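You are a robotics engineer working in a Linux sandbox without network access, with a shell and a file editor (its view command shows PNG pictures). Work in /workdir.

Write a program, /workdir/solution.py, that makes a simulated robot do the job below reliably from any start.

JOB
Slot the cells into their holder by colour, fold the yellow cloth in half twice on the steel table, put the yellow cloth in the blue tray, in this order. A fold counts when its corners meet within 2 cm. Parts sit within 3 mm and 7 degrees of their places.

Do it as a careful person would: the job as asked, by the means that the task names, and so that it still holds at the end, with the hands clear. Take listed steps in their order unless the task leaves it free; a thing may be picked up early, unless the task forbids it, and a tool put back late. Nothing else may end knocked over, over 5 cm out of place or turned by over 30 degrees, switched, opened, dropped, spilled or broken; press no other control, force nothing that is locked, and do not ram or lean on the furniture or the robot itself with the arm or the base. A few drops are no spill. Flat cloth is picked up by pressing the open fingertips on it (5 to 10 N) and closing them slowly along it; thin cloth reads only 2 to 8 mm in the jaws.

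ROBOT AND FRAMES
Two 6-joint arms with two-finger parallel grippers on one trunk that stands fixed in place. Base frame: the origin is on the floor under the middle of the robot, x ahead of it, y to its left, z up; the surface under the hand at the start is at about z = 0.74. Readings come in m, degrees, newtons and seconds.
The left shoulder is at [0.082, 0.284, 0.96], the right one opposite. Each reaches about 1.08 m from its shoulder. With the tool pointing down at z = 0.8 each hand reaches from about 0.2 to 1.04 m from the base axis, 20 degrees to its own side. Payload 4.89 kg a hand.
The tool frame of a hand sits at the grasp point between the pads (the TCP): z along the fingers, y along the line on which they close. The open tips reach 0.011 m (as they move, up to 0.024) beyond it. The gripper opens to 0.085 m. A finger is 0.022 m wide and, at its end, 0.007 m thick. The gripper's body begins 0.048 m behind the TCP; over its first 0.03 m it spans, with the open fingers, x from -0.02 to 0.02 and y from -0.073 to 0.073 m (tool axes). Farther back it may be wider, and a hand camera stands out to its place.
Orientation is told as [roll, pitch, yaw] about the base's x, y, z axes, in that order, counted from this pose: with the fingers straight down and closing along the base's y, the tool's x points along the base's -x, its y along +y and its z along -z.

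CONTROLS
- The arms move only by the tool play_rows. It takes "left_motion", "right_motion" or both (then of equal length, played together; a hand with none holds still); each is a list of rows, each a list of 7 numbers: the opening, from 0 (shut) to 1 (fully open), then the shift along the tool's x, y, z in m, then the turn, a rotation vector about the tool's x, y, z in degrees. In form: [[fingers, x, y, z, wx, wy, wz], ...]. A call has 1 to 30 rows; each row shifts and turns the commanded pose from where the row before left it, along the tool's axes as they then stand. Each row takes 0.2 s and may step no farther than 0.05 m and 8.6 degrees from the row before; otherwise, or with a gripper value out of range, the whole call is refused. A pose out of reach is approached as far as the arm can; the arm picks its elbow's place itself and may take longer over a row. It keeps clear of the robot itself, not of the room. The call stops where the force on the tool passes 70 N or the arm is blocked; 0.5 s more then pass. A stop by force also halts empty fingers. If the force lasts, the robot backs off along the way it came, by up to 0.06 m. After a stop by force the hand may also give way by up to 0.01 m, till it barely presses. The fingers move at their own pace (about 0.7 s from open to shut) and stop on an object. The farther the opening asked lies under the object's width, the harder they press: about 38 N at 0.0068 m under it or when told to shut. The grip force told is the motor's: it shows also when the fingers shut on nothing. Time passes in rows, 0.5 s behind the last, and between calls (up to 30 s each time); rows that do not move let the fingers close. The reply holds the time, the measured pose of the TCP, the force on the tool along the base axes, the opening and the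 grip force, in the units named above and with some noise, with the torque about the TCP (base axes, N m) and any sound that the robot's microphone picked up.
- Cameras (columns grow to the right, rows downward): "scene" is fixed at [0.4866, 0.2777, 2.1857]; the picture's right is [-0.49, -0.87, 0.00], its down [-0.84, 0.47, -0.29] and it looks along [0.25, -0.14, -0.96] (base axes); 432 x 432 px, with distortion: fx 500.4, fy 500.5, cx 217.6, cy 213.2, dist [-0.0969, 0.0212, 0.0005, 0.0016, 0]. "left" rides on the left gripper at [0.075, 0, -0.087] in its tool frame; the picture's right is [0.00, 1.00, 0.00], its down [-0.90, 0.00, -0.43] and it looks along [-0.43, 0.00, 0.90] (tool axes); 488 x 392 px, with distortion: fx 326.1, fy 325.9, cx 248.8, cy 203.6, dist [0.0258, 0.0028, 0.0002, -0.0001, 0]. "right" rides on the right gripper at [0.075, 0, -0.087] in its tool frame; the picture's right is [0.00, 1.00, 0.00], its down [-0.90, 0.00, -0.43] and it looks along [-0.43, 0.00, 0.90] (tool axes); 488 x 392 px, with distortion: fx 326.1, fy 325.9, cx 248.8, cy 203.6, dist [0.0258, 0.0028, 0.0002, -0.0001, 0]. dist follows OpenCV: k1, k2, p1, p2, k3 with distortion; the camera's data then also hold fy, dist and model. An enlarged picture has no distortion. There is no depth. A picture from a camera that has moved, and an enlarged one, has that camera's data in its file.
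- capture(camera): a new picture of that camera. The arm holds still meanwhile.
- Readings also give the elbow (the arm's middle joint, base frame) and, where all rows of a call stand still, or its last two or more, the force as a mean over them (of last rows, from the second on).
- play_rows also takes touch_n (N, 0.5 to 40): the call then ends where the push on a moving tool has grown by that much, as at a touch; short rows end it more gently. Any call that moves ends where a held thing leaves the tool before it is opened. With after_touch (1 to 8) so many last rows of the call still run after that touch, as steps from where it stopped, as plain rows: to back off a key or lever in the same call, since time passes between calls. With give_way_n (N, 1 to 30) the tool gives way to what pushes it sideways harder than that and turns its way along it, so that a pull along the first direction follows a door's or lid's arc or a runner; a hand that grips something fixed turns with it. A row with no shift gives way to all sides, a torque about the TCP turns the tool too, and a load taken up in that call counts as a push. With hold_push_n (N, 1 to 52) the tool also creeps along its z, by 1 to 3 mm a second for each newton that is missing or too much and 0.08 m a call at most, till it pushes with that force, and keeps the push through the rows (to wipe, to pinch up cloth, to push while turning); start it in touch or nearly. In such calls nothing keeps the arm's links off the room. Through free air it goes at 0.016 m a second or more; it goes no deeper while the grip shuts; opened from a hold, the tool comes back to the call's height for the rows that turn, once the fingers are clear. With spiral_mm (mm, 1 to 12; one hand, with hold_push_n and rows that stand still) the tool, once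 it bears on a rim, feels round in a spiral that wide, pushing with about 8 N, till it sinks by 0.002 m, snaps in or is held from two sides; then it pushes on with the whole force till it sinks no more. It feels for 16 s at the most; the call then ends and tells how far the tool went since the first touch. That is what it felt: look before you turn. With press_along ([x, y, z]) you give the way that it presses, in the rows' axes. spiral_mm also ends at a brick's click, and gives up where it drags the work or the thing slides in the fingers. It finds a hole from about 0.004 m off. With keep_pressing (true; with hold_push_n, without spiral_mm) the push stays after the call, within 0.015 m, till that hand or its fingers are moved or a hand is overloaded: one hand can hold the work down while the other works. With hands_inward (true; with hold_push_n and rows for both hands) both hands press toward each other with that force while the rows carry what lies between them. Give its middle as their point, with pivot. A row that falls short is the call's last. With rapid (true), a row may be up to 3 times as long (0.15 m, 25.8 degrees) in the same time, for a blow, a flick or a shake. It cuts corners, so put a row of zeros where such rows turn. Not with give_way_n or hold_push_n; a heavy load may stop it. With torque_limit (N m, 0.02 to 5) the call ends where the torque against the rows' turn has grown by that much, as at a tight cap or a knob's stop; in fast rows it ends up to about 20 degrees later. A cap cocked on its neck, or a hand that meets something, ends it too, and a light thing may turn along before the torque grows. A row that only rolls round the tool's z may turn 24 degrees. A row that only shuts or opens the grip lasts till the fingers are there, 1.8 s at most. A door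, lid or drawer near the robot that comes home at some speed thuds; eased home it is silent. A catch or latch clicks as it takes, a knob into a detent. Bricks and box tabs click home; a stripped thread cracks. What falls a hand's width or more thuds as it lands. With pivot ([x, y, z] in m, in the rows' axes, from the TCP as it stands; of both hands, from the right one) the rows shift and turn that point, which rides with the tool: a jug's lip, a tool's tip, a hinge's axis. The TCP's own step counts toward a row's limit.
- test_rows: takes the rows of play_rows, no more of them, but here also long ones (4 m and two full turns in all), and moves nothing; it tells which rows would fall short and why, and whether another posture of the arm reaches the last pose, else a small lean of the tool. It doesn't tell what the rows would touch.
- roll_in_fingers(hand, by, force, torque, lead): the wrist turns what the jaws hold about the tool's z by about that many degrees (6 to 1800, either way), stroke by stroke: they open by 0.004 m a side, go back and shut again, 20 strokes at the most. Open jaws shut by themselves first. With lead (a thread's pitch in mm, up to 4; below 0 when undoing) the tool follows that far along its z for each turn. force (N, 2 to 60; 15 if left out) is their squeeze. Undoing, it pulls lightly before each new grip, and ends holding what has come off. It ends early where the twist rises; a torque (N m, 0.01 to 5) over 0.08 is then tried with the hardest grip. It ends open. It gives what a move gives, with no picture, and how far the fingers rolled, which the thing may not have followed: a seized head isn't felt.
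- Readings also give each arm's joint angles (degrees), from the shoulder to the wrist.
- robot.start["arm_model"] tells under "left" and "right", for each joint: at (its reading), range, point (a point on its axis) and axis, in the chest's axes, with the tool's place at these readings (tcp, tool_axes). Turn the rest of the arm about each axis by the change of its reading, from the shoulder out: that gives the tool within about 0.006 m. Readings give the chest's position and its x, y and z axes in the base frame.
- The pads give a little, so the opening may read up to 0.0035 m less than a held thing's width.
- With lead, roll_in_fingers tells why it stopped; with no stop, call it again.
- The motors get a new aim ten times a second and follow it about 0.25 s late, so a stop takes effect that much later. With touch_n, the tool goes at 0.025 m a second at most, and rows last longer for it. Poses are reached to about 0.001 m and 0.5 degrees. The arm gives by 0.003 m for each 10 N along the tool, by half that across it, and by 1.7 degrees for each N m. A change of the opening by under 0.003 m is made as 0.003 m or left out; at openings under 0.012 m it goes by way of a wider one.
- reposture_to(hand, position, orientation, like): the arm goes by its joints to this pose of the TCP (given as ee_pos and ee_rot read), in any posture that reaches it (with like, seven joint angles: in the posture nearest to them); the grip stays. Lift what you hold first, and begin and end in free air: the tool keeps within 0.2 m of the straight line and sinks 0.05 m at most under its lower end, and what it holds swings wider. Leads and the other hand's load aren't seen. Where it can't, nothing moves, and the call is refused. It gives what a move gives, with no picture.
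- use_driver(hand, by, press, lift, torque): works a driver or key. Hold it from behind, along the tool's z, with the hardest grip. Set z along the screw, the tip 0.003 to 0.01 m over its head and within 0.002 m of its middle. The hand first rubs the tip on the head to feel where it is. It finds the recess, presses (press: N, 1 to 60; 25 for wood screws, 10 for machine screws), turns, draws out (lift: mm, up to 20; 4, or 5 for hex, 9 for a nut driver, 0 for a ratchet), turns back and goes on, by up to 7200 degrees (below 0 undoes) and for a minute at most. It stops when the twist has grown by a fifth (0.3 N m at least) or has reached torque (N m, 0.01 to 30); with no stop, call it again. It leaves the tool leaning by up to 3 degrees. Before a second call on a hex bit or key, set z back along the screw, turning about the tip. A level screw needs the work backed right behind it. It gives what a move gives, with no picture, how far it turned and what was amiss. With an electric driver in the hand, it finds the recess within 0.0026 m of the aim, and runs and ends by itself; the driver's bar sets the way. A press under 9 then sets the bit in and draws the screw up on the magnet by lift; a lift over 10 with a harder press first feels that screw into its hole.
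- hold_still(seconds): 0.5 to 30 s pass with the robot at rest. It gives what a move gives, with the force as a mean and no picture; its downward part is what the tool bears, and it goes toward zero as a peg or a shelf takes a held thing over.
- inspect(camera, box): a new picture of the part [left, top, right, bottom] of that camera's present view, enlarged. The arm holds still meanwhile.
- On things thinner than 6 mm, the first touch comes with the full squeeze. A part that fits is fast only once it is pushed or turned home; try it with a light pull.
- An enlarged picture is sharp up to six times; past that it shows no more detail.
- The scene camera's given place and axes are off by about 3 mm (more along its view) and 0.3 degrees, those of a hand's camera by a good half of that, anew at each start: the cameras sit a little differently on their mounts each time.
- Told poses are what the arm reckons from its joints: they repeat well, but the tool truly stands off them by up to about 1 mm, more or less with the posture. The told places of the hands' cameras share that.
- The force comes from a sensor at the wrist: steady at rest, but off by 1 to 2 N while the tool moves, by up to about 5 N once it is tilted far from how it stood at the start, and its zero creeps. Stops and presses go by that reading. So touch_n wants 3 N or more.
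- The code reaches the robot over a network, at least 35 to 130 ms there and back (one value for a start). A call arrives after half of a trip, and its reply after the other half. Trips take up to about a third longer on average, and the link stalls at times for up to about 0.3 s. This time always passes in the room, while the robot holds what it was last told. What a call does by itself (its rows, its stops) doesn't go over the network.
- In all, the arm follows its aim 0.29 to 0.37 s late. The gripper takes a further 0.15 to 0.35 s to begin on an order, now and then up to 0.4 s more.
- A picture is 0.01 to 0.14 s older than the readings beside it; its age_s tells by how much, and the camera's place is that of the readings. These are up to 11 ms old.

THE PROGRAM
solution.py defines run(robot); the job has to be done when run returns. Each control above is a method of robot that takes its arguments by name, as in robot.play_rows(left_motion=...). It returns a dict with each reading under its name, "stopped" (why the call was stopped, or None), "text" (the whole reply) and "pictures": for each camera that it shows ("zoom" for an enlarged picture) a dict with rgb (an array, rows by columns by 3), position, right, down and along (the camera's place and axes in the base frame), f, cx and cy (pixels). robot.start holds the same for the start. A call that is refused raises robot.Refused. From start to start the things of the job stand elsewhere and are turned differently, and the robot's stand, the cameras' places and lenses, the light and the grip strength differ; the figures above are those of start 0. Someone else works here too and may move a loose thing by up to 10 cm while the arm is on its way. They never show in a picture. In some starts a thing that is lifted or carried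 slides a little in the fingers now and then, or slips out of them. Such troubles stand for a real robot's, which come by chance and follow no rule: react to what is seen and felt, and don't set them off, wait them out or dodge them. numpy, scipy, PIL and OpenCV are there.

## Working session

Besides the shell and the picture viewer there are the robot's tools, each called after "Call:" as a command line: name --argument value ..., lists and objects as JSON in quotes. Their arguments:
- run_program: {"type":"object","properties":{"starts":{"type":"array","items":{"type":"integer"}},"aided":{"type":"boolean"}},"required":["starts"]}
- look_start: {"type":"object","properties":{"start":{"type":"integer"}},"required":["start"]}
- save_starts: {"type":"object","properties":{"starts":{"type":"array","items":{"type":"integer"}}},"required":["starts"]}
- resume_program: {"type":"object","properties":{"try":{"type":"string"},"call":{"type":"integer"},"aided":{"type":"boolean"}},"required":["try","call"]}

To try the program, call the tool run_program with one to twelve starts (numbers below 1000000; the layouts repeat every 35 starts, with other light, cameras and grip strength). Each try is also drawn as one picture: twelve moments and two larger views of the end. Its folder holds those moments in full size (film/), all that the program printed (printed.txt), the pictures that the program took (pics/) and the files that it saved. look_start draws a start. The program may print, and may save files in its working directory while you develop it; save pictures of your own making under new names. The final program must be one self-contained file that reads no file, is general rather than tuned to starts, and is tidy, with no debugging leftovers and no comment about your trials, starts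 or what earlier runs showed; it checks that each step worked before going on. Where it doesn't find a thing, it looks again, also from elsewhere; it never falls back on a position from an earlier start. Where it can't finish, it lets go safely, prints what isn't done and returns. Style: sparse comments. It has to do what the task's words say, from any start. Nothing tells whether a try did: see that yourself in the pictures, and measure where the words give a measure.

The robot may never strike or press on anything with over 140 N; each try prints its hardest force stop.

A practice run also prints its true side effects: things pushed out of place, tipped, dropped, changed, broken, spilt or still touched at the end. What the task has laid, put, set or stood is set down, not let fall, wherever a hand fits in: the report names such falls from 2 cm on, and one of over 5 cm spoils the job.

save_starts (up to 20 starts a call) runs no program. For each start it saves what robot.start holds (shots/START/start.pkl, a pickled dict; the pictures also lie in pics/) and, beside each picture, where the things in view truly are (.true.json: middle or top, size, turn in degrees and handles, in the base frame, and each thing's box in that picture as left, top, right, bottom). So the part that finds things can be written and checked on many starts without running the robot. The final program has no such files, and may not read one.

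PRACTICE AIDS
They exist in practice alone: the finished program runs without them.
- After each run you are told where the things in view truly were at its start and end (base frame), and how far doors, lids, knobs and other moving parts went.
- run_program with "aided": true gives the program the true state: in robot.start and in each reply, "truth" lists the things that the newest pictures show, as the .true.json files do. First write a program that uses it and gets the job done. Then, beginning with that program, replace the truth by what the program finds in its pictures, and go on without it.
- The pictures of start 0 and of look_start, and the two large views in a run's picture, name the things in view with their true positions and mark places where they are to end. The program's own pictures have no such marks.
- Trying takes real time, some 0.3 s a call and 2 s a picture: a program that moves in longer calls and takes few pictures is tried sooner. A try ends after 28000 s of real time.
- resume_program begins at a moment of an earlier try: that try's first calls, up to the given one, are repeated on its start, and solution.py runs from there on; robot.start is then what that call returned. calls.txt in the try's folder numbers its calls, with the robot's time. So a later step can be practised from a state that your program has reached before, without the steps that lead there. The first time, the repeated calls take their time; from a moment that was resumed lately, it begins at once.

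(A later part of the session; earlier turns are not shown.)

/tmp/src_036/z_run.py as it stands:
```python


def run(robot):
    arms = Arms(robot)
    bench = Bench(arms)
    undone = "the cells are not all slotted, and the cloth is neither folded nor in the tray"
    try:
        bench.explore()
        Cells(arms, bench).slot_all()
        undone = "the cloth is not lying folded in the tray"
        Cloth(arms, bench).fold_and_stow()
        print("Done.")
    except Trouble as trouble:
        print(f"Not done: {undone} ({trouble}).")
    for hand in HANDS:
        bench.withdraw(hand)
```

```bash
cd /workdir && cat src/f_cloth.py
```

```text
# ---------------------------------------------------------------- folding the cloth

OVERHANG = 0.025
INSET = 0.02


class Cloth:
    """Hand places are given from the table's edge (x) and its top (z)."""

    def __init__(self, arms, bench):
        self.arms, self.bench = arms, bench
        self.middle = None
        self.folds = 0
        self.crease = 0.0
        self.doubted = False
        self.spreads = 0
        self.spoilt = []

    def lane(self, half):
        """The y nearest the robot's middle where this half width fits between the tray and the holder."""
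        low, high = self.bench.tray[0][1] + 0.113 + half, self.bench.holder[0][1] - HOLDER[1] / 2 - half
        return float(np.clip(0, low, high)) if low < high else (low + high) / 2

    def fold_and_stow(self):
        self.find()
        self.bench.feel_edge(self.bench.tray[0][1] + 0.1)
        for _ in range(16):
            try:
                outline = self.look()
                if self.folds == 2 and outline.is_oblong(SIZE / 2, SIZE / 2):
                    if self.stow(outline):
                        return
                elif self.folds == 1 and outline.is_oblong(SIZE / 2, SIZE):
                    self.second_fold(outline)
                else:
                    self.folds = 0
                    if not self.first_fold(outline):
                        self.flatten(outline)
            except Trouble as trouble:
                print("Trying the cloth again:", trouble)
                note("TROUBLE", trouble)  #dbg
                self.let_go()
        raise Trouble("the cloth is not folded and in the tray")

    def find(self):
        bench = self.bench
        for shift in ((0, -0.1, 0), (-0.1, 0, 0.08)):
            views = bench.overview(shift)
            bench.tray = find_tray(views, bench.top) or bench.tray
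            found = outlines(vote(views, ROOM, bench.top, is_cloth), ROOM, opening=0.012)
            if found:
                self.middle = bounds(found[0])[0]
                return
        raise Trouble("the cloth is not in sight")

    def seen_in(self, view, middle, reach, rise=0.002):
        grid = Grid(middle - reach, middle + reach, 0.001)
        found = outlines(vote([view], grid, self.bench.top + rise, is_cloth), grid, 0.002, 0.002)
        return Outline(found[0]) if found and cv2.contourArea(found[0]) > 0.001 else None

    def look(self, distance=0.5):
        bench = self.bench
        self.arms.move({"left": (*bench.parked("left"), OPEN)})
        for _ in range(4):
            view = bench.view_of("right", at(self.middle, bench.top), distance, -10)
            outline = self.seen_in(view, self.middle, 0.3)
            if outline is None:
                self.find()
                continue
            aimed, self.middle = self.middle, (outline.points.min(0) + outline.points.max(0)) / 2
            note("look", outline.middle - [bench.edge, 0], outline.size, outline.yaw, outline.area / outline.size.prod(), true_corners(self))  #dbg
            if np.linalg.norm(aimed - self.middle) < 0.05:
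                return outline
        raise Trouble("the cloth is not in sight")

    def make_room(self, hand):
        if hand == "left":
            self.arms.move({"right": self.bench.parked("right")})

    def holding(self):
        return [h for h in HANDS if self.arms.opening[h] == 0 and self.arms.width(h) > 0.0006]

    def require(self, *hands):
        note("  widths", [self.arms.width(h) for h in hands])  #dbg
        if not set(hands) <= set(self.holding()):
            raise Trouble("it is not in the fingers")

    def pair(self, x, y, z, half, rots, yaw=0.0, opening=None):
        """Both hands side by side, their fingertips about the given middle."""
        middle, aside = np.array([self.bench.edge + x, y, self.bench.top + z]), at(heading(yaw + 90), 0.0) * half
        more = () if opening is None else (opening,)
        return {h: by_tips(middle + SIDE[h] * aside, turn("z", yaw) @ rots[h]) + more for h in HANDS}

    def over(self, spots, z, *opening):
        return {h: by_tips(at(xy, self.bench.top + z), downward(yaw)) + opening for h, (xy, yaw) in spots.items()}

    def pinch(self, outline, spots):
        """Each spot is a place and a hand's yaw; a short lift shows whether the pinches hold."""
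        arms, top = self.arms, self.bench.top
        arms.move(self.over(spots, 0.14, PINCH), self.over(spots, 0.075), roughly=True)
        hand, (xy, _) = next(iter(spots.items()))
        near = Grid(xy - 0.02, xy + 0.02, 0.002).xy.reshape(-1, 2)
        expected = [outline.depth(p) > 0 for p in near]
        agreed = np.mean(is_cloth(arms.look(hand).sample(at(near, top + 0.002))) == expected)
        note("  agreed", agreed)  #dbg
        self.doubted = agreed < 0.7 and not self.doubted
        if self.doubted:
            raise Trouble("it has moved")
        self.spoilt += [xy for xy, _ in spots.values()]
        arms.move(self.over(spots, 0.002), step=0.005, touch_n=6)
        if any(arms.pose(h)[0][2] > top + 0.045 for h in spots):
            raise Trouble("something is under it")
        rows = [[f * PINCH / OPEN] + [0.0] * 6 for f in (1, *np.linspace(1, 0, 8), 0, 0)]
        arms.call("play_rows", **{h + "_motion": rows for h in spots}, hold_push_n=7)
        arms.opening.update({h: 0.0 for h in spots})
        self.require(*spots)
        try:
            arms.move({**self.over(spots, 0.008), "step": 0.003}, self.over(spots, 0.05), step=0.015, roughly=True)
            self.require(*spots)
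        except Trouble:
            arms.move(self.over(spots, 0.006), step=0.015)
            raise

    def can_press(self, hand, xy, yaw, width=PINCH):
        """Whether the fingertips reach the spot and keep off the table's edge, the holder and the tray's rim."""
        bench = self.bench
        tips = xy + np.outer(np.linspace(-1, 1, 5) * (width / 2 + 0.007), heading(yaw + 90))
        clear = all(tip[0] > bench.edge - 0.002 and not 0.09 < np.abs(tip - bench.tray[0]).max() < 0.125
                    and not bench.on_holder(at(tip, bench.top), 0.013) for tip in tips)
        return clear and self.arms.reaches(hand, *by_tips(at(xy, bench.top), downward(yaw), width), spare=0.003)

    def can_pinch(self, hand, xy, yaw):
        return self.can_press(hand, xy, yaw) and sum(np.linalg.norm(xy - old) < 0.012 for old in self.spoilt) < 2

    def corner_grips(self, outline, index, hand, facing):
        """Pinches across the hem, each with the yaw that turns the cloth to the facing."""
        xy, way = outline.beside(index, SIDE[hand] * (-1 if facing else 1))
        for final in (-90 * SIDE[hand], 90 * SIDE[hand]):
            yaw = final + wrap(way - facing)
            rolls = [self.arms.joints(hand, at(xy, self.bench.top), downward(angle))[2] for angle in (yaw, final)]
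            if self.can_pinch(hand, xy, yaw) and abs(rolls[0] - rolls[1]) < 170:
                yield xy, yaw, final

    def hem_grips(self, outline):
        for ends in outline.hems():
            facing = 180 * (outline[ends[0]][1] < outline[ends[1]][1])
            choices = [self.corner_grips(outline, i, h, facing) for h, i in zip(HANDS, ends[::-1] if facing else ends)]
            for left, right in itertools.product(*choices):
                grips, gap = dict(zip(HANDS, (left, right))), left[0] - right[0]
                low = {h: (at(xy, 0.0), downward(yaw)) for h, (xy, yaw, _) in grips.items()}
                half = min(0.11, np.linalg.norm(gap) / 2 + 0.015)
                high = self.pair(0.06, 0, 0, half, {h: downward(grips[h][2]) for h in HANDS})
                if abs(bearing(gap) - 90) < 65 and self.arms.apart(low) and self.arms.apart(high):
                    return grips, half
        return None, 0

    def flatten(self, outline):
        grips, half = self.hem_grips(outline)
        note("spread", grips, [(outline[i].round(3), round(m, 2)) for i, m in outline.corners()])  #dbg
        if grips and self.spreads < 3:
            self.spread(outline, grips, half)
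        elif grips or not self.bring_near(outline):
            self.shake_out(outline)

    def spread(self, outline, grips, half):
        """Takes two neighbouring corners, pulls their edge taut and draws the cloth over the table's edge."""
        arms, bench, y = self.arms, self.bench, self.lane(0.175)
        self.pinch(outline, {h: grip[:2] for h, grip in grips.items()})
        level = {h: downward(grip[2]) for h, grip in grips.items()}
        leaning = {h: turn("y", -20) @ rot for h, rot in level.items()}
        high = self.pair(0.06, y, 0.335, self.stretch(half), level)
        if not arms.apart(high):
            raise Trouble("the two pinches are too close together")
        arms.move(high, step=0.035, roughly=True)
        self.require(*HANDS)
        self.spreads, self.spoilt = self.spreads + 1, []
        half = self.stretch(SIZE / 2 - 0.005)
        arms.move(self.pair(-0.05, y, 0.34, half, level), self.pair(-0.05, y, 0.18, half, level),
                  {**self.pair(0.13, y, 0.085, half, leaning), "step": 0.03},
                  {**self.pair(0.28, y, 0.018, half, leaning), "step": 0.03}, roughly=True)
        self.require(*HANDS)
        arms.move({**{h: (None, None, 0.04) for h in HANDS}, "rows": 3}, self.pair(0.28, y, 0.12, half, leaning),
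                  self.pair(0.15, y, 0.25, 0.2, level), roughly=True)
        self.middle = np.array([bench.edge + 0.16, y])

    def spots_on(self, outline):
        """Places well within the outline, the deepest first."""
        spots = Grid(outline.middle - 0.2, outline.middle + 0.2, 0.01).xy.reshape(-1, 2)
        return sorted((xy for xy in spots if outline.depth(xy) > 0.02), key=outline.depth, reverse=True)

    def turn_back(self, way):
        """Lifts the part that lies farthest along the way off what it covers and lays it nearer the middle."""
        try:
            self.find()
            outline = self.look()
            tip, yaw = outline[outline.farthest(way)], wrap(bearing(way), 180)
            near = [xy for xy in self.spots_on(outline) if 0.06 < np.linalg.norm(xy - tip) < 0.085]
            for xy in [xy for xy in near if self.can_pinch("right", xy, yaw)][:1]:
                note("turn back", xy, tip, true_corners(self))  #dbg
                self.pinch(outline, {"right": (xy, yaw)})
                path = (0.02, 0.15), (-0.02, 0.14), (-0.05, 0.07), (-0.09, 0.025)
                self.arms.move(*[self.over({"right": (xy + s * way, yaw)}, z) for s, z in path], step=0.02)
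        except Trouble as trouble:
            print("The cloth was not turned back:", trouble)
        self.bench.withdraw("right")

    def bring_near(self, outline):
        """Slides it as it lies to where both hands reach it, with its likeliest edge turned to the robot."""
        middle = np.array([self.bench.edge + 0.16, self.lane(0.175)])
        angle = next((wrap(90 - bearing(outline[a] - outline[b]), 180) for a, b in outline.hems()), 0.0)
        in_tray = np.abs(outline.middle - self.bench.tray[0]).max() < 0.15
        note("bring", middle - outline.middle, angle)  #dbg
        if in_tray or (np.linalg.norm(middle - outline.middle) < 0.04 and abs(angle) < 30):
            return False
        for xy, hand in itertools.product(self.spots_on(outline), HANDS[::-1]):
            end, yaw = middle + turn("z", angle)[:2, :2] @ (xy - outline.middle), 90 - angle / 2
            if self.can_press(hand, xy, yaw, OPEN) and self.can_press(hand, end, yaw + angle, OPEN):
                self.slide(hand, xy, yaw, end, angle)
                self.bench.withdraw(hand)
                self.middle, self.spoilt = middle, []
                return True
        return False

    def shake_out(self, outline):
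        """Lifts it by one tip, or else anywhere on its rim, and lays it down afresh."""
        tips = [i for i, _ in sorted(outline.corners(), key=lambda tip: -tip[1])]
        for index, sign in itertools.product((*tips, *range(0, len(outline.points), 30)), (1, -1)):
            xy, way = outline.beside(index, sign)
            hand, yaw = "left" if xy[1] > 0 else "right", wrap(way + 90, 180)
            if self.can_pinch(hand, xy, yaw):
                break
        else:
            raise Trouble("it cannot be reached")
        note("shake", hand, xy, yaw)  #dbg
        self.make_room(hand)
        self.pinch(outline, {hand: (xy, yaw)})
        self.lay_down([hand])
        self.spreads, self.spoilt = 0, []
        self.bench.withdraw(hand)

    def stretch(self, most):
        """Parts the hands till the edge between them is taut; gives half their distance."""
        arms = self.arms
        for _ in range(24):
            gap = at(arms.pose("left")[0] - arms.pose("right")[0], 0.0)
            half, pull = np.linalg.norm(gap) / 2, (arms.force("right") - arms.force("left")) @ unit(gap) / 2
            if pull > 2.0 or half > most:
                break
            gain = (0.006 if pull < 0.7 else 0.002) * unit(gap)
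            arms.move({h: (arms.pose(h)[0] + SIDE[h] * gain, None) for h in HANDS}, roughly=True)
        note("  stretch", 2 * half, pull)  #dbg
        return min(half, most)

    def first_fold(self, outline):
        """Lifts it by the middles of two sides, so that it hangs double, and lays it down again."""
        arms, y = self.arms, self.lane(0.175)
        middles, ahead = outline.halfway()
        if not middles:
            return False
        spots = {h: (middles[h] - SIDE[h] * 0.016 * across(ahead), bearing(ahead) - 90 * SIDE[h]) for h in HANDS}
        note("first", spots)  #dbg
        if not all(self.can_pinch(h, *spot) for h, spot in spots.items()):
            return False
        self.pinch(outline, spots)
        rots, half = {h: downward(-90 * SIDE[h]) for h in HANDS}, SIZE / 2 - 0.012
        arms.move(self.over(spots, 0.185), self.pair(-0.03, y, 0.19, half, rots), step=0.03, roughly=True)
        self.require(*HANDS)
        arms.move(*[self.pair(x, y, z, half, rots) for x, z in ((-0.03, 0.1), (0.09, 0.04), (0.18, 0.008))], step=0.025)
        self.require(*HANDS)
        arms.move({**{h: (None, None, 0.021) for h in HANDS}, "rows": 3},
                  {**self.pair(0.18, y, 0.11, half, rots), "step": 0.03},
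                  self.pair(0.15, y, 0.25, 0.2, rots), roughly=True)
        self.folds, self.spreads, self.spoilt, self.middle = 1, 0, [], np.array([self.bench.edge + 0.11, y])
        return True

    def slide(self, hand, start, yaw, end, angle):
        """Presses the open fingertips on the cloth and moves it bodily."""
        arms, z = self.arms, self.bench.top
        note("slide", hand, start, yaw, end, angle)  #dbg
        self.make_room(hand)
        arms.move({hand: (at(start, z + 0.13), downward(yaw), OPEN)}, {hand: (at(start, z + 0.07), None)}, roughly=True)
        arms.move({hand: (at(start, z + 0.017), None)}, step=0.005, touch_n=4)
        arms.move({hand: (None, None), "rows": 3}, hold_push_n=4)
        arms.move({hand: (at(end, arms.pose(hand)[0][2]), downward(yaw + angle * 1.02))},
                  step=0.015, swing=5, hold_push_n=4)
        arms.move({hand: (at(end, z + 0.07), None)}, step=0.03, roughly=True)
        self.middle, self.crease = np.array(end), self.crease + angle

    def scoop(self, spots):
        """Brings a finger under the overhanging cloth and shuts the other one on it; a spot is a y and a rotation."""
        arms, bench = self.arms, self.bench

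        def under(x, z, width, opening):
            way = {}
            for h, (y, rot) in spots.items():
                lower = np.array([bench.edge - 0.002 - 0.011 * abs(rot[0, 0]) + x, y, bench.top + z])
                way[h] = (*by_tips(lower + rot[:, 1] * np.sign(rot[2, 1]) * width / 2, rot, width), opening)
            return way

        arms.move({h: ([bench.edge - 0.04, y + 0.09 * SIDE[h] * (len(spots) - 1), bench.top + 0.21],
                       downward(-90 * np.sign(rot[1, 0])), 0.05) for h, (y, rot) in spots.items()})
        arms.move(under(-0.05, 0.04, 0.05, 0.05), under(-0.035, -0.025, 0.05, 0.05))
        arms.move({**under(-0.003, -0.025, 0.05, 0.05), "step": 0.02}, {**under(0, -0.015, 0.05, 0.05), "step": 0.01},
                  {**under(0, 0.002, 0.05, 0.05), "step": 0.01})
        note("  under", [arms.force(h) for h in spots])  #dbg
        widths = np.linspace(0.05, 0, 8)
        arms.move(*[under(0, 0.002, max(a, 0.003), b) for a, b in zip(widths, [*widths[1:], 0])], rest=2)
        self.require(*spots)

    def overhang(self, outline, yaw, length, y):
        """Slides the side that faces against the yaw over the table's edge; gives the ends of that side."""
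        edge = self.bench.edge
        for tries in range(4):
            quad = outline.quad(yaw)
            sides = quad[[3, 2]] - quad[:2]
            yaw = bearing(sides.sum(0))
            if tries == 0 and quad[:, 0].min() > edge:
                length = np.linalg.norm(sides, axis=1)[:, None]
            ends = quad[[3, 2]] - length * heading(yaw)
            note("  ends", ends - [edge, 0], yaw, np.ravel(length))  #dbg
            off = ends[:, 0] - edge + OVERHANG
            in_lane = abs(ends[:, 1].mean() - y) < 0.025 and abs(yaw) < 3
            if in_lane and abs(off.mean()) < 0.005 and np.abs(off).max() < 0.009:
                return ends
            half = np.mean(length) / 2
            self.slide("right", ends.mean(0) + half * heading(yaw), yaw / 2, [edge - OVERHANG + half, y], -yaw)
            outline, yaw = self.look(0.25 + 1.2 * half), 0.0
            if not outline.is_oblong(SIZE / 2, 2 * half):
                raise Trouble("it has lost its shape")
        raise Trouble("it does not slide into place")

    def second_fold(self, outline):
        """Turns the strip till one end overhangs, clamps that end and lays it back on the other."""
        arms, bench = self.arms, self.bench
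        ends = self.overhang(outline, outline.yaw - 90 * (outline.size[1] > outline.size[0]), SIZE, self.lane(0.185))
        y, over, width = ends[:, 1].mean(), bench.edge - ends[:, 0], ends[0, 1] - ends[1, 1]
        half = width / 2 - INSET

        def both(x, z, dip, y=y, **more):
            return self.pair(x, y, z, half, {h: forward(h, dip, toe=15) for h in HANDS}, **more)

        note("fold", y, over)  #dbg
        self.scoop({h: (y + SIDE[h] * half, forward(h, 26, toe=15)) for h in HANDS})
        arms.move(both(0.01, 0.06, 45), both(0.04, 0.2, 70), both(0.01, 0.31, 90), both(-0.04, 0.31, 90), step=0.03)
        self.require(*HANDS)
        arms.move(both(-0.04, 0.2, 90), both(0.11, 0.13, 80), both(0.305, 0.05, 60), step=0.025)
        arms.move(both(0.21, 0.09, 60), both(0.1, 0.055, 70), step=0.02, rest=1)
        self.require(*HANDS)
        for z in (0.035, 0.018):
            corners = np.array([self.lower_corner(h, [bench.edge + 0.04, y + SIDE[h] * width / 2]) for h in HANDS])
            hem = unit(corners[1] - corners[0])
            tips = corners + over[:, None] * across(hem) + 0.0025 * hem
            yaw = bearing(tips[0] - tips[1]) - 90
            x, y = tips.mean(0) - [bench.edge, 0]
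            note("  corners", corners - [bench.edge, 0], yaw, x, y, true_corners(self))  #dbg
            if abs(yaw) > 25 or abs(np.linalg.norm(corners[0] - corners[1]) - width) > 0.02:
                raise Trouble("its lower half does not lie flat")
            arms.move(both(x + (z - 0.018), z, 70, y, yaw=yaw), step=0.012, rest=1)
        arms.look("right"); note("  down", true_corners(self))  #dbg
        arms.move(*[both(x, z, 70, y, yaw=yaw, opening=w) for w in (0.017, 0.034, 0.051, 0.068)], rest=2)
        arms.look("right"); note("  opened", true_corners(self))  #dbg
        arms.move({**both(x - 0.005, 0.06, 70, y, yaw=yaw), "step": 0.02},
                  {h: ([bench.edge, y + s * 0.2, bench.top + 0.21], downward(-90 * s), OPEN) for h, s in SIDE.items()})
        self.folds, self.crease, self.middle = 2, yaw, corners.mean(0) + SIZE / 4 * heading(yaw)

    def lower_corner(self, hand, expected):
        outline = self.seen_in(self.arms.look(hand, fingers=False), np.array(expected), 0.09)
        if outline is None:
            raise Trouble("its lower half is not in sight")
        return outline[outline.farthest(heading(180 - 45 * SIDE[hand]))]

    def stow(self, outline):
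        """Clamps the middle of the last crease and draws the cloth over the tray's rim."""
        arms, bench = self.arms, self.bench
        if np.abs(outline.middle - bench.tray[0]).max() < 0.11:
            return self.settle(outline)
        yaw = self.crease + 180 + wrap(outline.yaw - self.crease, 90)
        x, y = self.overhang(outline, wrap(yaw), SIZE / 2, self.lane(0.125)).mean(0)

        def held(xy, z, dip, yaw, *opening):
            return {"right": by_tips(at(xy, bench.top + z), forward("left", dip, yaw)) + opening}

        self.scoop({"right": (y, forward("left", 26))})
        rise = (0.01, 0.05, 45), (0.04, 0.13, 70), (0.06, 0.18, 90)
        arms.move(*[held([bench.edge + ahead, y], z, dip, 0) for ahead, z, dip in rise], step=0.025)
        self.require("right")
        middle, yaw = self.sight_tray(lambda xy: held(xy - [0.05, 0], 0.33, 90, 90))

        def along(s, z, dip, *opening):
            return held(middle + s * heading(yaw + 90), z, dip, yaw + 90, *opening)

        end = bench.edge - x + 0.006 - SIZE / 4
        arms.move(along(0.27, 0.2, 75), along(0.27, 0.15, 75), step=0.03, roughly=True)
        arms.move(along(0.2, 0.12, 75), along(0.1, 0.08, 75), along(0, 0.05, 70), along(end, 0.02, 70),
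                  step=0.02, roughly=True)
        self.require("right")
        arms.look("right"); note("  down", true_corners(self))  #dbg
        arms.move(*[along(end, 0.02, 70, w) for w in (0.017, 0.034, 0.051, 0.064)], rest=2)
        arms.move({**along(end, 0.07, 70), "step": 0.015},
                  {"right": (at(middle - [0.08, 0], bench.top + 0.22), downward(), OPEN)}, roughly=True)
        self.middle = middle
        return False

    def sight_tray(self, over):
        """Looks from above till the tray shows where it is expected."""
        bench = self.bench
        for shift in ((0, 0), (0, 0), (-0.08, 0), (0.08, 0), (0, 0)):
            self.arms.move(over(bench.tray[0] + shift), step=0.03, rest=1, roughly=True)
            aimed, tray = bench.tray[0] + shift, find_tray([self.arms.look("right", fingers=False)], bench.top)
            note("  tray", tray, bench.tray, true_corners(self))  #dbg
            bench.tray = tray or bench.tray
            if tray and np.linalg.norm(tray[0] - aimed) < 0.03:
                return tray
        raise Trouble("the tray is not in sight")

    def settle(self, outline):
        """Whether the cloth lies clear of the tray's rim; if not, slides it to the middle."""
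        middle, yaw = self.bench.tray
        note("settle", np.abs((outline.points - middle) @ turn("z", yaw)[:2, :2]).max())  #dbg
        if np.abs((outline.points - middle) @ turn("z", yaw)[:2, :2]).max() < 0.106:
            return True
        self.slide("right", outline.middle, outline.yaw, middle, wrap(yaw - outline.yaw, 90))
        return False

    def let_go(self):
        """Lays down on the table whatever the hands still hold and takes them away."""
        arms, bench = self.arms, self.bench
        held = [h for h in self.holding() if arms.pose(h)[0][2] > bench.top + 0.07]
        for hand in HANDS:
            if hand not in held:
                bench.withdraw(hand)
        if held:
            with contextlib.suppress(Trouble):
                self.lay_down(held)
            for hand in held:
                bench.withdraw(hand)

    def lay_down(self, hands):
        arms, bench, y = self.arms, self.bench, self.lane(0.175)
        now = {h: arms.pose(h) for h in hands}
        if len(hands) == 2:
            shift = y - np.mean([now[h][0][1] for h in hands])
            path = [{h: ([bench.edge + x, now[h][0][1] + shift, bench.top + z], None) for h in hands}
                    for x, z in ((0.03, 0.35), (0.22, 0.04))]
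        else:
            s, hang = SIDE[hands[0]], (0.45, 0.36, 0.18)[self.folds]
            path = [{hands[0]: ([bench.edge + x, y + s * aside * hang, bench.top + 0.03 + z * hang], downward())}
                    for x, aside, z in ((0.09, -0.1, 1), (0.09, 0.2, 0.5), (0.07, 0.55, 0))]
        arms.move({h: (at(now[h][0], path[0][h][0][2]), None) for h in hands}, *path, step=0.03, roughly=True)
        self.middle = np.array([bench.edge + 0.12, y])
```

```bash
cd /workdir && cat src/e_outline.py src/z_run.py
```

```text
# ---------------------------------------------------------------- the cloth's outline

SIZE = 0.315
PINCH = 0.045


class Outline:
    """The cloth's rim as points a millimetre apart, counter-clockwise."""

    def __init__(self, points):
        if cv2.contourArea(points, True) < 0:
            points = points[::-1]
        points = ndimage.gaussian_filter1d(points.astype(float), 1.2, 0, mode="wrap")
        points = np.vstack([points, points[:1]])
        run = np.r_[0, np.cumsum(np.linalg.norm(np.diff(points, axis=0), axis=1))]
        self.points = np.stack([np.interp(np.arange(0, run[-1], 0.001), run, axis) for axis in points.T], 1)
        self.area = cv2.contourArea(np.float32(self.points))
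        self.middle, self.size, self.yaw = bounds(self.points)

    def __getitem__(self, index):
        return self.points[np.asarray(index) % len(self.points)]

    def stretch(self, start, end):
        return self[np.arange(start, start + (end - start) % len(self.points) + 1)]

    def depth(self, xy):
        return cv2.pointPolygonTest(np.float32(self.points), (float(xy[0]), float(xy[1])), True)

    def farthest(self, direction):
        return int(np.argmax(self.points @ direction))

    def beside(self, index, sign):
        """The place and bearing of a pinch that closes along one of a corner's two edges."""
        way = bearing(across(self[index + 25] - self[index - 25])) + 45 * sign
        return self[index] + (PINCH / 2 + 0.004) * heading(way) + 0.016 * heading(way - 90 * sign), way

    def bend(self, near, far):
        """At each point, the angle between the rim's runs before and after it."""
        i = np.arange(len(self.points))
        before, after = self[i - near] - self[i - far], self[i + far] - self[i + near]
        return wrap(np.degrees(np.arctan2(*after.T[::-1]) - np.arctan2(*before.T[::-1])))

    def corners(self):
        """Sharp square tips, each with a mark from 0 to 1 for how like a corner it is."""
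        close, wide = self.bend(2, 9), self.bend(4, 34)
        sharp = self.bend(0, 8) + self.bend(0, 24)
        tips = np.flatnonzero((sharp == ndimage.maximum_filter1d(sharp, 35, mode="wrap")) & (sharp > 75))
        marks = np.exp(-((wide - 95) / 36) ** 2) * (0.35 + 0.65 * np.exp(-((close - 88) / 32) ** 2))
        return [(i, marks[i]) for i in tips]

    def hems(self):
        """Pairs of tips that could end one edge of the cloth, the likeliest first."""
        pairs = []
        for (a, first), (b, second) in itertools.permutations(self.corners(), 2):
            rim = self.stretch(a, b)
            length, chord = len(rim) / 1000, np.linalg.norm(rim[-1] - rim[0])
            if chord > 0.13 and length < 1.15 * SIZE:
                hollow = cv2.contourArea(cv2.convexHull(np.float32(rim))) - cv2.contourArea(np.float32(rim))
                fit = np.exp(-((length - 0.95 * SIZE) / 0.09) ** 2 - hollow / length / 0.008)
                handy = 1 + 0.5 * abs(rim[0] - rim[-1])[1] / chord
                pairs.append(((first + 0.05) * (second + 0.05) * fit * handy, a, b))
        return [pair[1:] for pair in sorted(pairs, reverse=True)]

    def side(self, start, end, trim=0.15):
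        """The line through the rim between two points: a point on it, its direction and its worst wave."""
        rim = self.stretch(start, end)
        rim = rim[int(trim * len(rim)):int((1 - trim) * len(rim)) + 1]
        way = np.linalg.svd(rim - rim.mean(0), full_matrices=False)[2][0]
        way = way * np.sign(way @ (rim[-1] - rim[0]))
        return rim.mean(0), way, np.abs((rim - rim.mean(0)) @ across(way)).max()

    def is_oblong(self, short, long):
        """Whether it is a clean rectangle of about these sizes."""
        excess = np.sort(self.size) - [short, long]
        return bool((excess > [-0.014, -0.04]).all() and (excess < 0.016).all() and self.area > 0.88 * self.size.prod())

    def quad(self, yaw):
        """Where its fitted sides cross: near left, near right, far right and far left, as seen along the yaw."""
        tips = [self.farthest(heading(yaw + 135 + 90 * k)) for k in range(4)]
        lines = [self.side(tips[k - 1], tips[k], 0.12) for k in range(4)]
        return np.array([p + u * ((q - p) @ across(v)) / (u @ across(v))
                         for (p, u, _), (q, v, _) in zip(lines, lines[1:] + lines[:1])])

    def halfway(self):
        """If it lies flat to beyond its middle: the middles of the side edges, and the way away from the robot."""
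        ends = [self.farthest(heading(self.yaw + 180 - 45 * SIDE[h])) for h in HANDS]
        length = np.linalg.norm(self[ends[0]] - self[ends[1]])
        run = int(650 * SIZE)
        lines = self.side(*ends, 0.04), self.side(ends[0] - run, ends[0], 0.05), self.side(ends[1], ends[1] + run, 0.05)
        ahead = across(lines[0][1])
        square = all(abs(line[1] @ lines[0][1]) < 0.06 for line in lines[1:])
        note("  halfway", length, [round(l[2], 4) for l in lines], [round(l[1] @ lines[0][1], 3) for l in lines[1:]], self.area / SIZE ** 2)  #dbg
        straight = all(line[2] < 0.005 for line in lines)
        if abs(length - SIZE) > 0.012 or not (square and straight) or self.area < 0.72 * SIZE ** 2:
            return None, None
        starts = [self[end] + ahead * ((lines[0][0] - self[end]) @ ahead) / 2 for end in ends]
        middles = [p + way * (SIZE / 2 + (start - p) @ ahead) / (way @ ahead)
                   for (p, way, _), start in zip(lines[1:], starts)]
        return dict(zip(HANDS, middles)), ahead


def run(robot):
    arms = Arms(robot)
    bench = Bench(arms)
    cloth = Cloth(arms, bench)
    undone = "the cells are not all slotted, and the cloth is neither folded nor in the tray"
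    try:
        bench.explore()
        Cells(arms, bench).slot_all(cloth)
        undone = "the cloth is not lying folded in the tray"
        cloth.fold_and_stow()
        print("Done.")
    except Trouble as trouble:
        print(f"Not done: {undone} ({trouble}).")
    for hand in HANDS:
        bench.withdraw(hand)
```

```bash
cd /workdir && cat src/d_cells.py src/c_bench.py
```

```text
# ---------------------------------------------------------------- slotting the cells

JAWS = 0.022
GRIP = 0.013
HOVER = 0.06
LEANS = range(0, 36, 5)


class Cell:
    """The middle of the cap's upper face, and the hand's yaw that has the camera on the label's
    side or, if the cell lies, at the cap's end."""

    def __init__(self, origin, yaw, lying=False):
        self.origin, self.yaw, self.lying = origin, yaw, lying

    def turned(self, degrees):
        return Cell(self.origin, self.yaw + degrees, self.lying)

    def tips(self):
        if self.lying:
            return self.origin + at(heading(self.yaw) * (GRIP - CAP / 2), -0.0045)
        return self.origin - GRIP * UP

    def grasp(self, lean, rise=0.0):
        return by_tips(self.tips() + rise * UP, downward(self.yaw, lean), CELL)

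    def footprint(self):
        along = np.linspace(0, TALL - CAP, 5) * self.lying
        return self.origin[:2] + along[:, None] * heading(self.yaw)


class Cells:
    def __init__(self, arms, bench):
        self.arms, self.bench = arms, bench
        self.seen, self.missing = {}, list(range(len(HOLES)))
        self.held = None

    def slot_all(self, cloth):
        """If a cell is nowhere to be seen, one side of the cloth after another is turned back."""
        for side in (90, 90, 170, 10, None):
            for slot in list(self.missing):
                self.slot(slot)
            self.check()
            if not self.missing:
                return
            self.survey()
            if side and not set(self.missing) <= set(self.seen):
                cloth.turn_back(heading(side))
        raise Trouble(f"{len(self.missing)} of the cells are not in their holes")

    def slot(self, slot):
        troubles = 0
        for _ in range(8):
            try:
                if slot not in self.seen:
                    self.survey()
                if slot not in self.seen or self.advance(slot):
                    return
            except Trouble as trouble:
                print("Trying a cell again:", trouble)
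                note("TROUBLE", slot, trouble)  #dbg
                self.let_go()
                self.seen.pop(slot, None)
                troubles += 1
                if troubles == 3:
                    return

    def advance(self, slot):
        """Slots the cell or, where no one grip serves for that, sets it down in a better way."""
        cell = self.examine(slot)
        goal = Cell(self.bench.hole(slot) + 0.03 * UP, self.bench.holder[1])
        direct = [lean for lean in LEANS if self.can("left", cell, lean) and self.can("left", goal, lean)]
        note("slot", slot, cell.origin, cell.yaw, cell.lying, direct[:1], self.room(slot, cell))  #dbg
        if direct and not cell.lying and self.room(slot, cell) > 0:
            self.insert(slot, direct[0], self.pick("left", slot, cell, direct[0], labelled=True))
            self.missing.remove(slot)
            return True
        turns = (0, 180) if cell.lying else (0, 90, 180, 270)
        grips = [(h, k, lean) for h in HANDS for lean in LEANS for k in turns if self.can(h, cell.turned(k), lean)]
        if not grips:
            raise Trouble("a cell is out of reach")
        upright = [g for g in grips if g[1:] == (0, 30)] if cell.lying else []
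        hand, k, lean = max(upright or grips, key=lambda g: min(0, self.room(slot, cell.turned(g[1]))))
        self.pick(hand, slot, cell.turned(k), lean)
        if upright:
            self.held = hand, False, lean - 90
            self.seen[slot] = self.put_down((150, -150, 130, -130))
        else:
            self.seen[slot] = self.put_down((k, k - 30, k + 30, k - 60, k + 60)).turned(-k)
        if hand == "right":
            self.travel(hand, *self.bench.parked(hand))
        return False

    def can(self, hand, cell, lean):
        return all(self.bench.allows(hand, *cell.grasp(lean, rise)) for rise in (0, HOVER))

    def others(self, slot=None):
        return np.vstack([[9.0, 9.0]] + [cell.footprint() for s, cell in self.seen.items() if s != slot])

    def room(self, slot, cell):
        """The gap between the open fingers and the nearest other cell."""
        near = np.abs((self.others(slot) - cell.tips()[:2]) @ turn("z", cell.yaw)[:2, :2])
        return np.linalg.norm(np.maximum(near - [0.011, JAWS / 2 + 0.007], 0), axis=1).min() - 0.009

    def survey(self):
        """Finds the cells that are not yet slotted and tells them apart by the tags' colours."""
        bench, views = self.bench, []
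        middle = bench.holder[0]
        for x, ys in ((bench.edge + 0.1, (0.27, 0.09, -0.09, -0.27)), (middle[0] - 0.04, (-0.27, -0.09, 0.09, 0.27))):
            views += [bench.view_of("left", np.array([x, middle[1] + y, bench.top]), 0.36, -10) for y in ys]
        grid = Grid((bench.edge - 0.01, middle[1] - 0.42), (middle[0] + 0.08, middle[1] + 0.42), 0.0015)
        self.seen = {}
        for height in (TALL, CELL):
            wanted = [slot for slot in self.missing if slot not in self.seen]
            if wanted:
                self.seen.update(self.match(views, grid, height, wanted))

    def match(self, views, grid, height, wanted):
        bench, cells, costs = self.bench, [], []
        spots = [s for s in cap_spots(views, grid, bench.top + height) if not bench.on_holder(s[0], 0.003)]
        for origin, yaw, clarity in spots[:30]:
            near = [v for v in views if v.shows(origin)]
            origin, yaw, _ = fit_cap(near, origin, yaw, 0.002, 15, first=5)
            tone = np.median([cap_tone(v, origin, np.eye(3)) - table_tone(v, at(origin, bench.top)) for v in near], 0)
            cells.append(Cell(origin, yaw, height < TALL))
            costs.append([min(unlike(tone, bench.tags[slot]) - 0.5 * clarity + 0.55, 0) for slot in wanted])
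        pairs = zip(*linear_sum_assignment(np.reshape(costs, (len(cells), len(wanted)))))
        pairs = list(pairs); note("match", height, [(wanted[j], *cells[i].origin[:2].round(3), round(costs[i][j], 2)) for i, j in pairs])  #dbg
        return {wanted[j]: cells[i] for i, j in pairs if costs[i][j] < 0}

    def has_colour(self, tone, slot):
        gaps = [unlike(tone, tag) for tag in self.bench.tags]
        return gaps[slot] < min(min(gaps) + 0.2, 0.6)

    def confirm(self, view, slot, cell):
        """Fits the cap in a close picture and checks its colour."""
        origin, yaw, score = fit_cap([view], cell.origin, cell.yaw, 0.007, 16, first=(21, 21, 5))
        tone = cap_tone(view, origin, np.eye(3)) - table_tone(view, at(origin, self.bench.top))
        note("  confirm", origin, yaw, score, tone, unlike(tone, self.bench.tags[slot]))  #dbg
        if score < 0.45 or not self.has_colour(tone, slot):
            raise Trouble("it is not where it was")
        return Cell(origin, yaw, cell.lying)

    def examine(self, slot):
        """Looks at two sides at a time till it is plain where the label or the glass points."""
        cell = self.seen[slot]
        toward = bearing(cell.origin[:2] - [0.06, 0.3])
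        aside = wrap(cell.yaw + 45 - toward, 90)
        marks, glass = np.full(4, np.nan), np.zeros(4)
        for angle in (toward + aside, toward + aside - np.copysign(90, aside)):
            pose = self.arms.viewpoint("left", at(cell.origin, self.bench.top + 0.035), 0.185, angle, 15)
            if pose is None:
                continue
            self.travel("left", *pose, JAWS)
            view = self.arms.zoom("left", cell.origin - 0.01 * UP, 0.055 if cell.lying else 0.03)
            cell = self.confirm(view, slot, cell)
            marks = np.fmax(marks, lettering(view, cell.origin, turn("z", cell.yaw)))
            glass += body_side(view, cell.origin, cell.yaw)
            if not cell.lying and np.nan_to_num(marks).max() > 0.06:
                break
        note("  marks", marks, glass)  #dbg
        self.seen[slot] = cell.turned(90 * np.argmax(glass if cell.lying else np.nan_to_num(marks, nan=0.035)))
        return self.seen[slot]

    def travel(self, hand, position, rot, *opening):
        """Goes to the pose by a way that passes over the cells."""
        here, clear = self.arms.pose(hand)[0], self.bench.top + 0.125
        ways = [{hand: (at(here, clear), None)}] if here[2] < clear - 0.003 else []
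        ways.append({hand: (at(position, max(position[2], clear)), rot, *opening)})
        if position[2] < clear:
            ways.append({hand: (position, None)})
        self.arms.move(*ways, rest=1)

    def pick(self, hand, slot, cell, lean, labelled=False):
        """Takes the cell by its cap; gives how far the fingertips are below its top."""
        arms = self.arms
        if hand == "right":
            self.travel("left", *self.bench.parked("left"))
        self.travel(hand, *cell.grasp(lean, HOVER), JAWS)
        view = arms.zoom(hand, cell.origin - 0.008 * UP, 0.025)
        cell = self.confirm(view, slot, cell)
        note("  label", lettering(view, cell.origin, turn("z", cell.yaw)))  #dbg
        if labelled and not lettering(view, cell.origin, turn("z", cell.yaw))[0] > 0.04:
            raise Trouble("its label is on another side")
        position, rot = cell.grasp(lean)
        arms.move({hand: cell.grasp(lean, GRIP + 0.012)})
        arms.move({hand: (position, rot)}, step=0.005, touch_n=5)
        if arms.pose(hand)[0][2] > position[2] + 0.004:
            raise Trouble("the fingers met something")
        arms.move({hand: (None, None, 0.0)}, rest=1)
        note("  grip", arms.width(hand), arms.force(hand), (arms.pose(hand)[0] - position) @ turn("z", cell.yaw), Rotation.from_matrix(rot.T @ arms.pose(hand)[1]).as_rotvec(degrees=True))  #dbg
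        if not 0.008 < arms.width(hand) < 0.014:
            raise Trouble("the fingers missed it")
        self.held = hand, cell.lying, lean
        del self.seen[slot]
        return GRIP + position[2] - arms.pose(hand)[0][2]

    def put_down(self, yaws):
        """Sets the held cell on a free spot near the table's edge."""
        arms, bench = self.arms, self.bench
        hand, lying, lean = self.held
        y = bench.holder[0][1] + (0 if hand == "left" else -0.1)
        farthest = bench.edge + (0.07 if lean < 0 else 0.12)
        spots = Grid((bench.edge + 0.05, y - 0.08), (farthest, y + 0.2), 0.01).xy.reshape(-1, 2)
        gaps = np.linalg.norm(spots[:, None] - self.others(), axis=-1).min(1)
        order = np.argsort(0.01 * np.abs(spots[:, 1] - y) - np.minimum(gaps, 0.12))
        choices = (Cell(p, yaw, lying) for p in at(spots[order], bench.top + (CELL if lying else TALL)) for yaw in yaws)
        cell = next((c for c in choices if self.can(hand, c, lean)), None)
        if cell is None:
            raise Trouble("there is no place to set it down")
        self.travel(hand, *cell.grasp(lean, 0.014))
        touched = arms.move({hand: cell.grasp(lean, -0.012)}, step=0.003, touch_n=3.5)
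        note("  put", touched, cell.origin, cell.yaw, lean, arms.pose(hand)[0] - cell.grasp(lean)[0])  #dbg
        if not touched or arms.width(hand) < 0.005:
            raise Trouble("it has left the fingers")
        self.release(hand)
        return cell

    def release(self, hand):
        self.held = None
        self.arms.move({hand: (None, None, JAWS)}, rest=2)
        self.arms.move({hand: (self.arms.pose(hand)[0] + 0.03 * UP, None)}, step=0.015)

    def let_go(self):
        if self.held and self.arms.width(self.held[0]) > 0.005:
            with contextlib.suppress(Trouble):
                self.put_down((0, 30, -30, 150, -150))
        self.held = None
        for hand in HANDS:
            if self.arms.pose(hand)[0][2] < self.bench.top + 0.12:
                self.release(hand)
        self.travel("right", *self.bench.parked("right"), OPEN)

    def aim(self, slot, lean, grip):
        """Sees the hole and the held cell in one picture; gives the cell's foot in the tool frame."""
        arms, bench = self.arms, self.bench
        hole, yaw = bench.hole(slot), bench.holder[1]
        self.travel("left", *Cell(hole + (TALL + 0.03) * UP, yaw).grasp(lean))
        position, rot = arms.pose("left")
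        if arms.width("left") < 0.005:
            raise Trouble("it has left the fingers")
        view = arms.zoom("left", hole + 0.036 * UP, 0.038)
        xy, _, score = fit_level(view, SLOTS[slot] - HOLES[slot], hole, hole[2], yaw, 0.005, 0, first=21)
        tag = cap_tone(view, at(xy, hole[2]) + turn("z", yaw) @ (TAGS[slot] - HOLES[slot]), np.eye(3))
        note("  hole", xy - hole[:2], score, unlike(tag * [0, 1, 1], bench.tags[slot] * [0, 1, 1]))  #dbg
        if score < 0.65 or unlike(tag * [0, 1, 1], bench.tags[slot] * [0, 1, 1]) > 0.45:
            return None
        upright = rot @ downward(0, lean).T
        origin = position + rot @ [0, between_fingers(view, position, rot), tip_length(CELL)] + grip * upright[:, 2]
        way = upright[:, 0]
        shift = fit_label(view, origin, upright, way, 0.006)
        note("  held", between_fingers(view, position, rot), shift, 0, arms.width("left"))  #dbg
        if shift < -0.0022:  # it has slid down between the fingers
            way = upright[:, 2]
            shift = fit_label(view, origin, upright, way, 0.011)
            note("  SLID", shift)  #dbg
        bench.holder = bench.holder[0] + at(xy, hole[2]) - hole, yaw
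        return (origin + shift * way - TALL * upright[:, 2] - position) @ rot

    def insert(self, slot, lean, grip):
        arms, bench = self.arms, self.bench
        foot = self.aim(slot, lean, grip)
        if foot is None:
            self.put_down((0, 30, -30))
            bench.study_holder(bench.overview())
            raise Trouble("the holder has moved")
        hole, rot = bench.hole(slot), downward(bench.holder[1], lean)

        def depth():
            position, now = arms.pose("left")
            return hole[2] - (position + now @ foot)[2]

        def miss():  #dbg
            position, now = arms.pose("left"); return (position + now @ foot - hole) * 1000  #dbg
        arms.move({"left": (hole + 0.006 * UP - rot @ foot, rot)}, step=0.02, rest=1)
        note("  near", miss())  #dbg
        arms.move({"left": (hole - 0.024 * UP - rot @ foot, rot)}, step=0.004, touch_n=5)
        note("  insert", bool(arms.state["stopped"]), miss(), arms.force("left"))  #dbg
        if depth() < 0.015:
            arms.move({"left": (arms.pose("left")[0] - (0.021 - depth()) * UP, None)}, step=0.003, touch_n=10)
            note("  PUSH", miss(), arms.force("left"))  #dbg
        if depth() < 0.012 and arms.width("left") > 0.005:
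            arms.call("play_rows", left_motion=[[0.0] * 7] * 3, hold_push_n=8, spiral_mm=3,
                      press_along=(-UP @ rot).tolist())
            note("  SPIRAL", miss(), arms.force("left"), arms.state["stopped"])  #dbg
        if depth() < 0.012 or arms.width("left") < 0.005:
            raise Trouble("it missed its hole")
        self.release("left")

    def check(self):
        """Looks whether each hole has the cap of its colour standing over it."""
        bench = self.bench
        self.missing = []
        for slots in ((0, 1, 5, 6), (2, 3, 4, 7, 8, 9)):
            tops = [bench.hole(slot) + 0.03 * UP for slot in slots]
            view = bench.view_of("left", np.mean(tops, 0), 0.2, -10)
            table = table_tone(view, at(bench.holder[0] - [0.06, 0, 0], bench.top))
            for slot, top in zip(slots, tops):
                origin, _, score = fit_cap([view], top, bench.holder[1], 0.004, 5, first=(13, 13, 3))
                tone = cap_tone(view, origin, np.eye(3)) - table
                note("  check", slot, origin - top, score, unlike(tone, bench.tags[slot]))  #dbg
                if score < 0.45 or not self.has_colour(tone, slot):
                    self.missing.append(slot)


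# ---------------------------------------------------------------- the workplace

# Points round the gripper and its camera, in the tool frame.
HULL = np.array(list(itertools.product([0.1], (-0.03, 0.03), (-0.11, -0.065)))
                + list(itertools.product((-0.03, 0.03), (-0.073, 0.073), [-0.05]))
                + list(itertools.product((-0.06, 0.06), (-0.06, 0.06), [-0.2])))


class Bench:
    """Knows where the table, the holder and the tray are."""

    def __init__(self, arms):
        self.arms, self.top = arms, 0.74
        self.edge = self.tray = self.holder = self.tags = None

    def explore(self):
        views = []
        for shift in ((0, 0, 0), (0.05, -0.1, 0.05), (-0.1, 0.1, 0.08)):
            views += self.overview(np.array(shift))
            self.tray = find_tray(views, self.top)
            if self.tray and find_holder(views, self.top):
                break
        else:
            raise Trouble("the tray or the holder is not in sight")
        self.edge = find_edge(views, self.top, self.tray[0][0] - 0.13)
        self.feel_top([self.edge + 0.035, self.tray[0][1]])
        self.edge = find_edge(views, self.top, self.tray[0][0] - 0.13)
        self.study_holder(views)
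        note("bench", self.top, self.edge, self.tray, self.holder)  #dbg

    def overview(self, shift=(0, 0, 0)):
        views = []
        for x, y in ((0.56, 0.2), (0.68, -0.02), (0.62, -0.24)):
            self.arms.move({h: (np.add([x, y + 0.3 * SIDE[h], self.top + 0.38], shift), downward(0, -5), OPEN)
                            for h in HANDS})
            views += [self.arms.look(h) for h in HANDS]
        return views

    def parked(self, hand):
        return np.array([0.5, 0.52 * SIDE[hand], self.top + 0.3]), downward()

    def withdraw(self, hand):
        """Opens the hand a little and takes it up and away; a step that fails does not end this."""
        arms = self.arms
        position, rot = arms.pose(hand)
        goals = [(None, None, 0.022)] * (arms.opening[hand] < 0.02)
        if position[2] < self.top + 0.06 and abs(rot[2, 2]) < 0.6:
            position = position - [0.03, 0, 0]
            goals.append((position, None))
        if position[2] < self.top + 0.16:
            goals.append((at(position, self.top + 0.16), None))
        for goal in (*goals, (*self.parked(hand), OPEN)):
            with contextlib.suppress(Trouble):
                arms.move({hand: goal}, rest=2 * (goal[0] is None), roughly=goal[0] is not None)

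    def feel_top(self, xy):
        arms = self.arms
        arms.move({"right": (at(xy, self.top + 0.12), downward(), 0.0)}, {"right": (at(xy, self.top + 0.05), None)})
        if not arms.move({"right": (at(xy, self.top), None)}, step=0.003, touch_n=4):
            raise Trouble("the table is not where it seemed")
        self.top = arms.pose("right")[0][2] - tip_length(0)
        arms.move({"right": (at(xy, self.top + 0.15), None)}, {"right": (*self.parked("right"), OPEN)})

    def feel_edge(self, y):
        arms, z = self.arms, self.top + 0.012
        arms.move(*[{"right": ([self.edge - 0.035, y, z + rise], downward(), 0.0)} for rise in (0.1, 0.025)])
        early = arms.move({"right": ([self.edge - 0.03, y, z], None)}, step=0.005, touch_n=5)
        if early or not arms.move({"right": ([self.edge + 0.01, y, z], None)}, step=0.004, touch_n=4):
            raise Trouble("the table's edge is not where it seemed")
        self.edge = arms.pose("right")[0][0] + 0.011
        note("edge", self.edge)  #dbg
        arms.move({"right": ([self.edge - 0.03, y, z], None)}, {"right": ([self.edge - 0.03, y, z + 0.15], None)})

    def study_holder(self, views):
        """Reads the places of the holes and the colours of their tags from close by."""
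        z = self.top + HOLDER[2]
        for xy, yaw in find_holder(views, self.top):
            view = self.view_of("left", at(xy, z), 0.24, -5)
            xy, yaw, score = fit_level(view, np.vstack(SLOTS), xy, z, yaw, 0.014, 6, first=(21, 21, 7), blur=0.001)
            note("holder", xy, yaw, score)  #dbg
            if score > 0.5:
                self.holder = at(xy, z), yaw
                if self.tags is None:
                    table = table_tone(view, at(xy - [0.05, 0], self.top))
                    self.tags = [cap_tone(view, p, np.eye(3)) - table for p in at(xy, z) + TAGS @ turn("z", yaw).T]
                return
        raise Trouble("the holder's holes cannot be made out")

    def hole(self, slot):
        return self.holder[0] + turn("z", self.holder[1]) @ HOLES[slot]

    def on_holder(self, point, margin=0.0):
        return (np.abs((point - self.holder[0]) @ turn("z", self.holder[1]))[:2] < HOLDER[:2] / 2 + margin).all()

    def allows(self, hand, position, rot):
        """Whether the pose is in reach and clear of the sloping leaflet behind the holder."""
        hull = position + HULL @ rot.T
        limit = self.holder[0][0] + 0.06 + 0.33 * (hull[:, 2] - self.top)
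        return self.arms.reaches(hand, position, rot) and (hull[:, 0] < limit).all()

    def view_of(self, hand, point, distance, lean, yaw=0.0):
        pose = self.arms.viewpoint(hand, point, distance, yaw, lean)
        if pose is None:
            raise Trouble("no place to look from")
        self.arms.move({hand: (*pose, OPEN)})
        return self.arms.look(hand)
```

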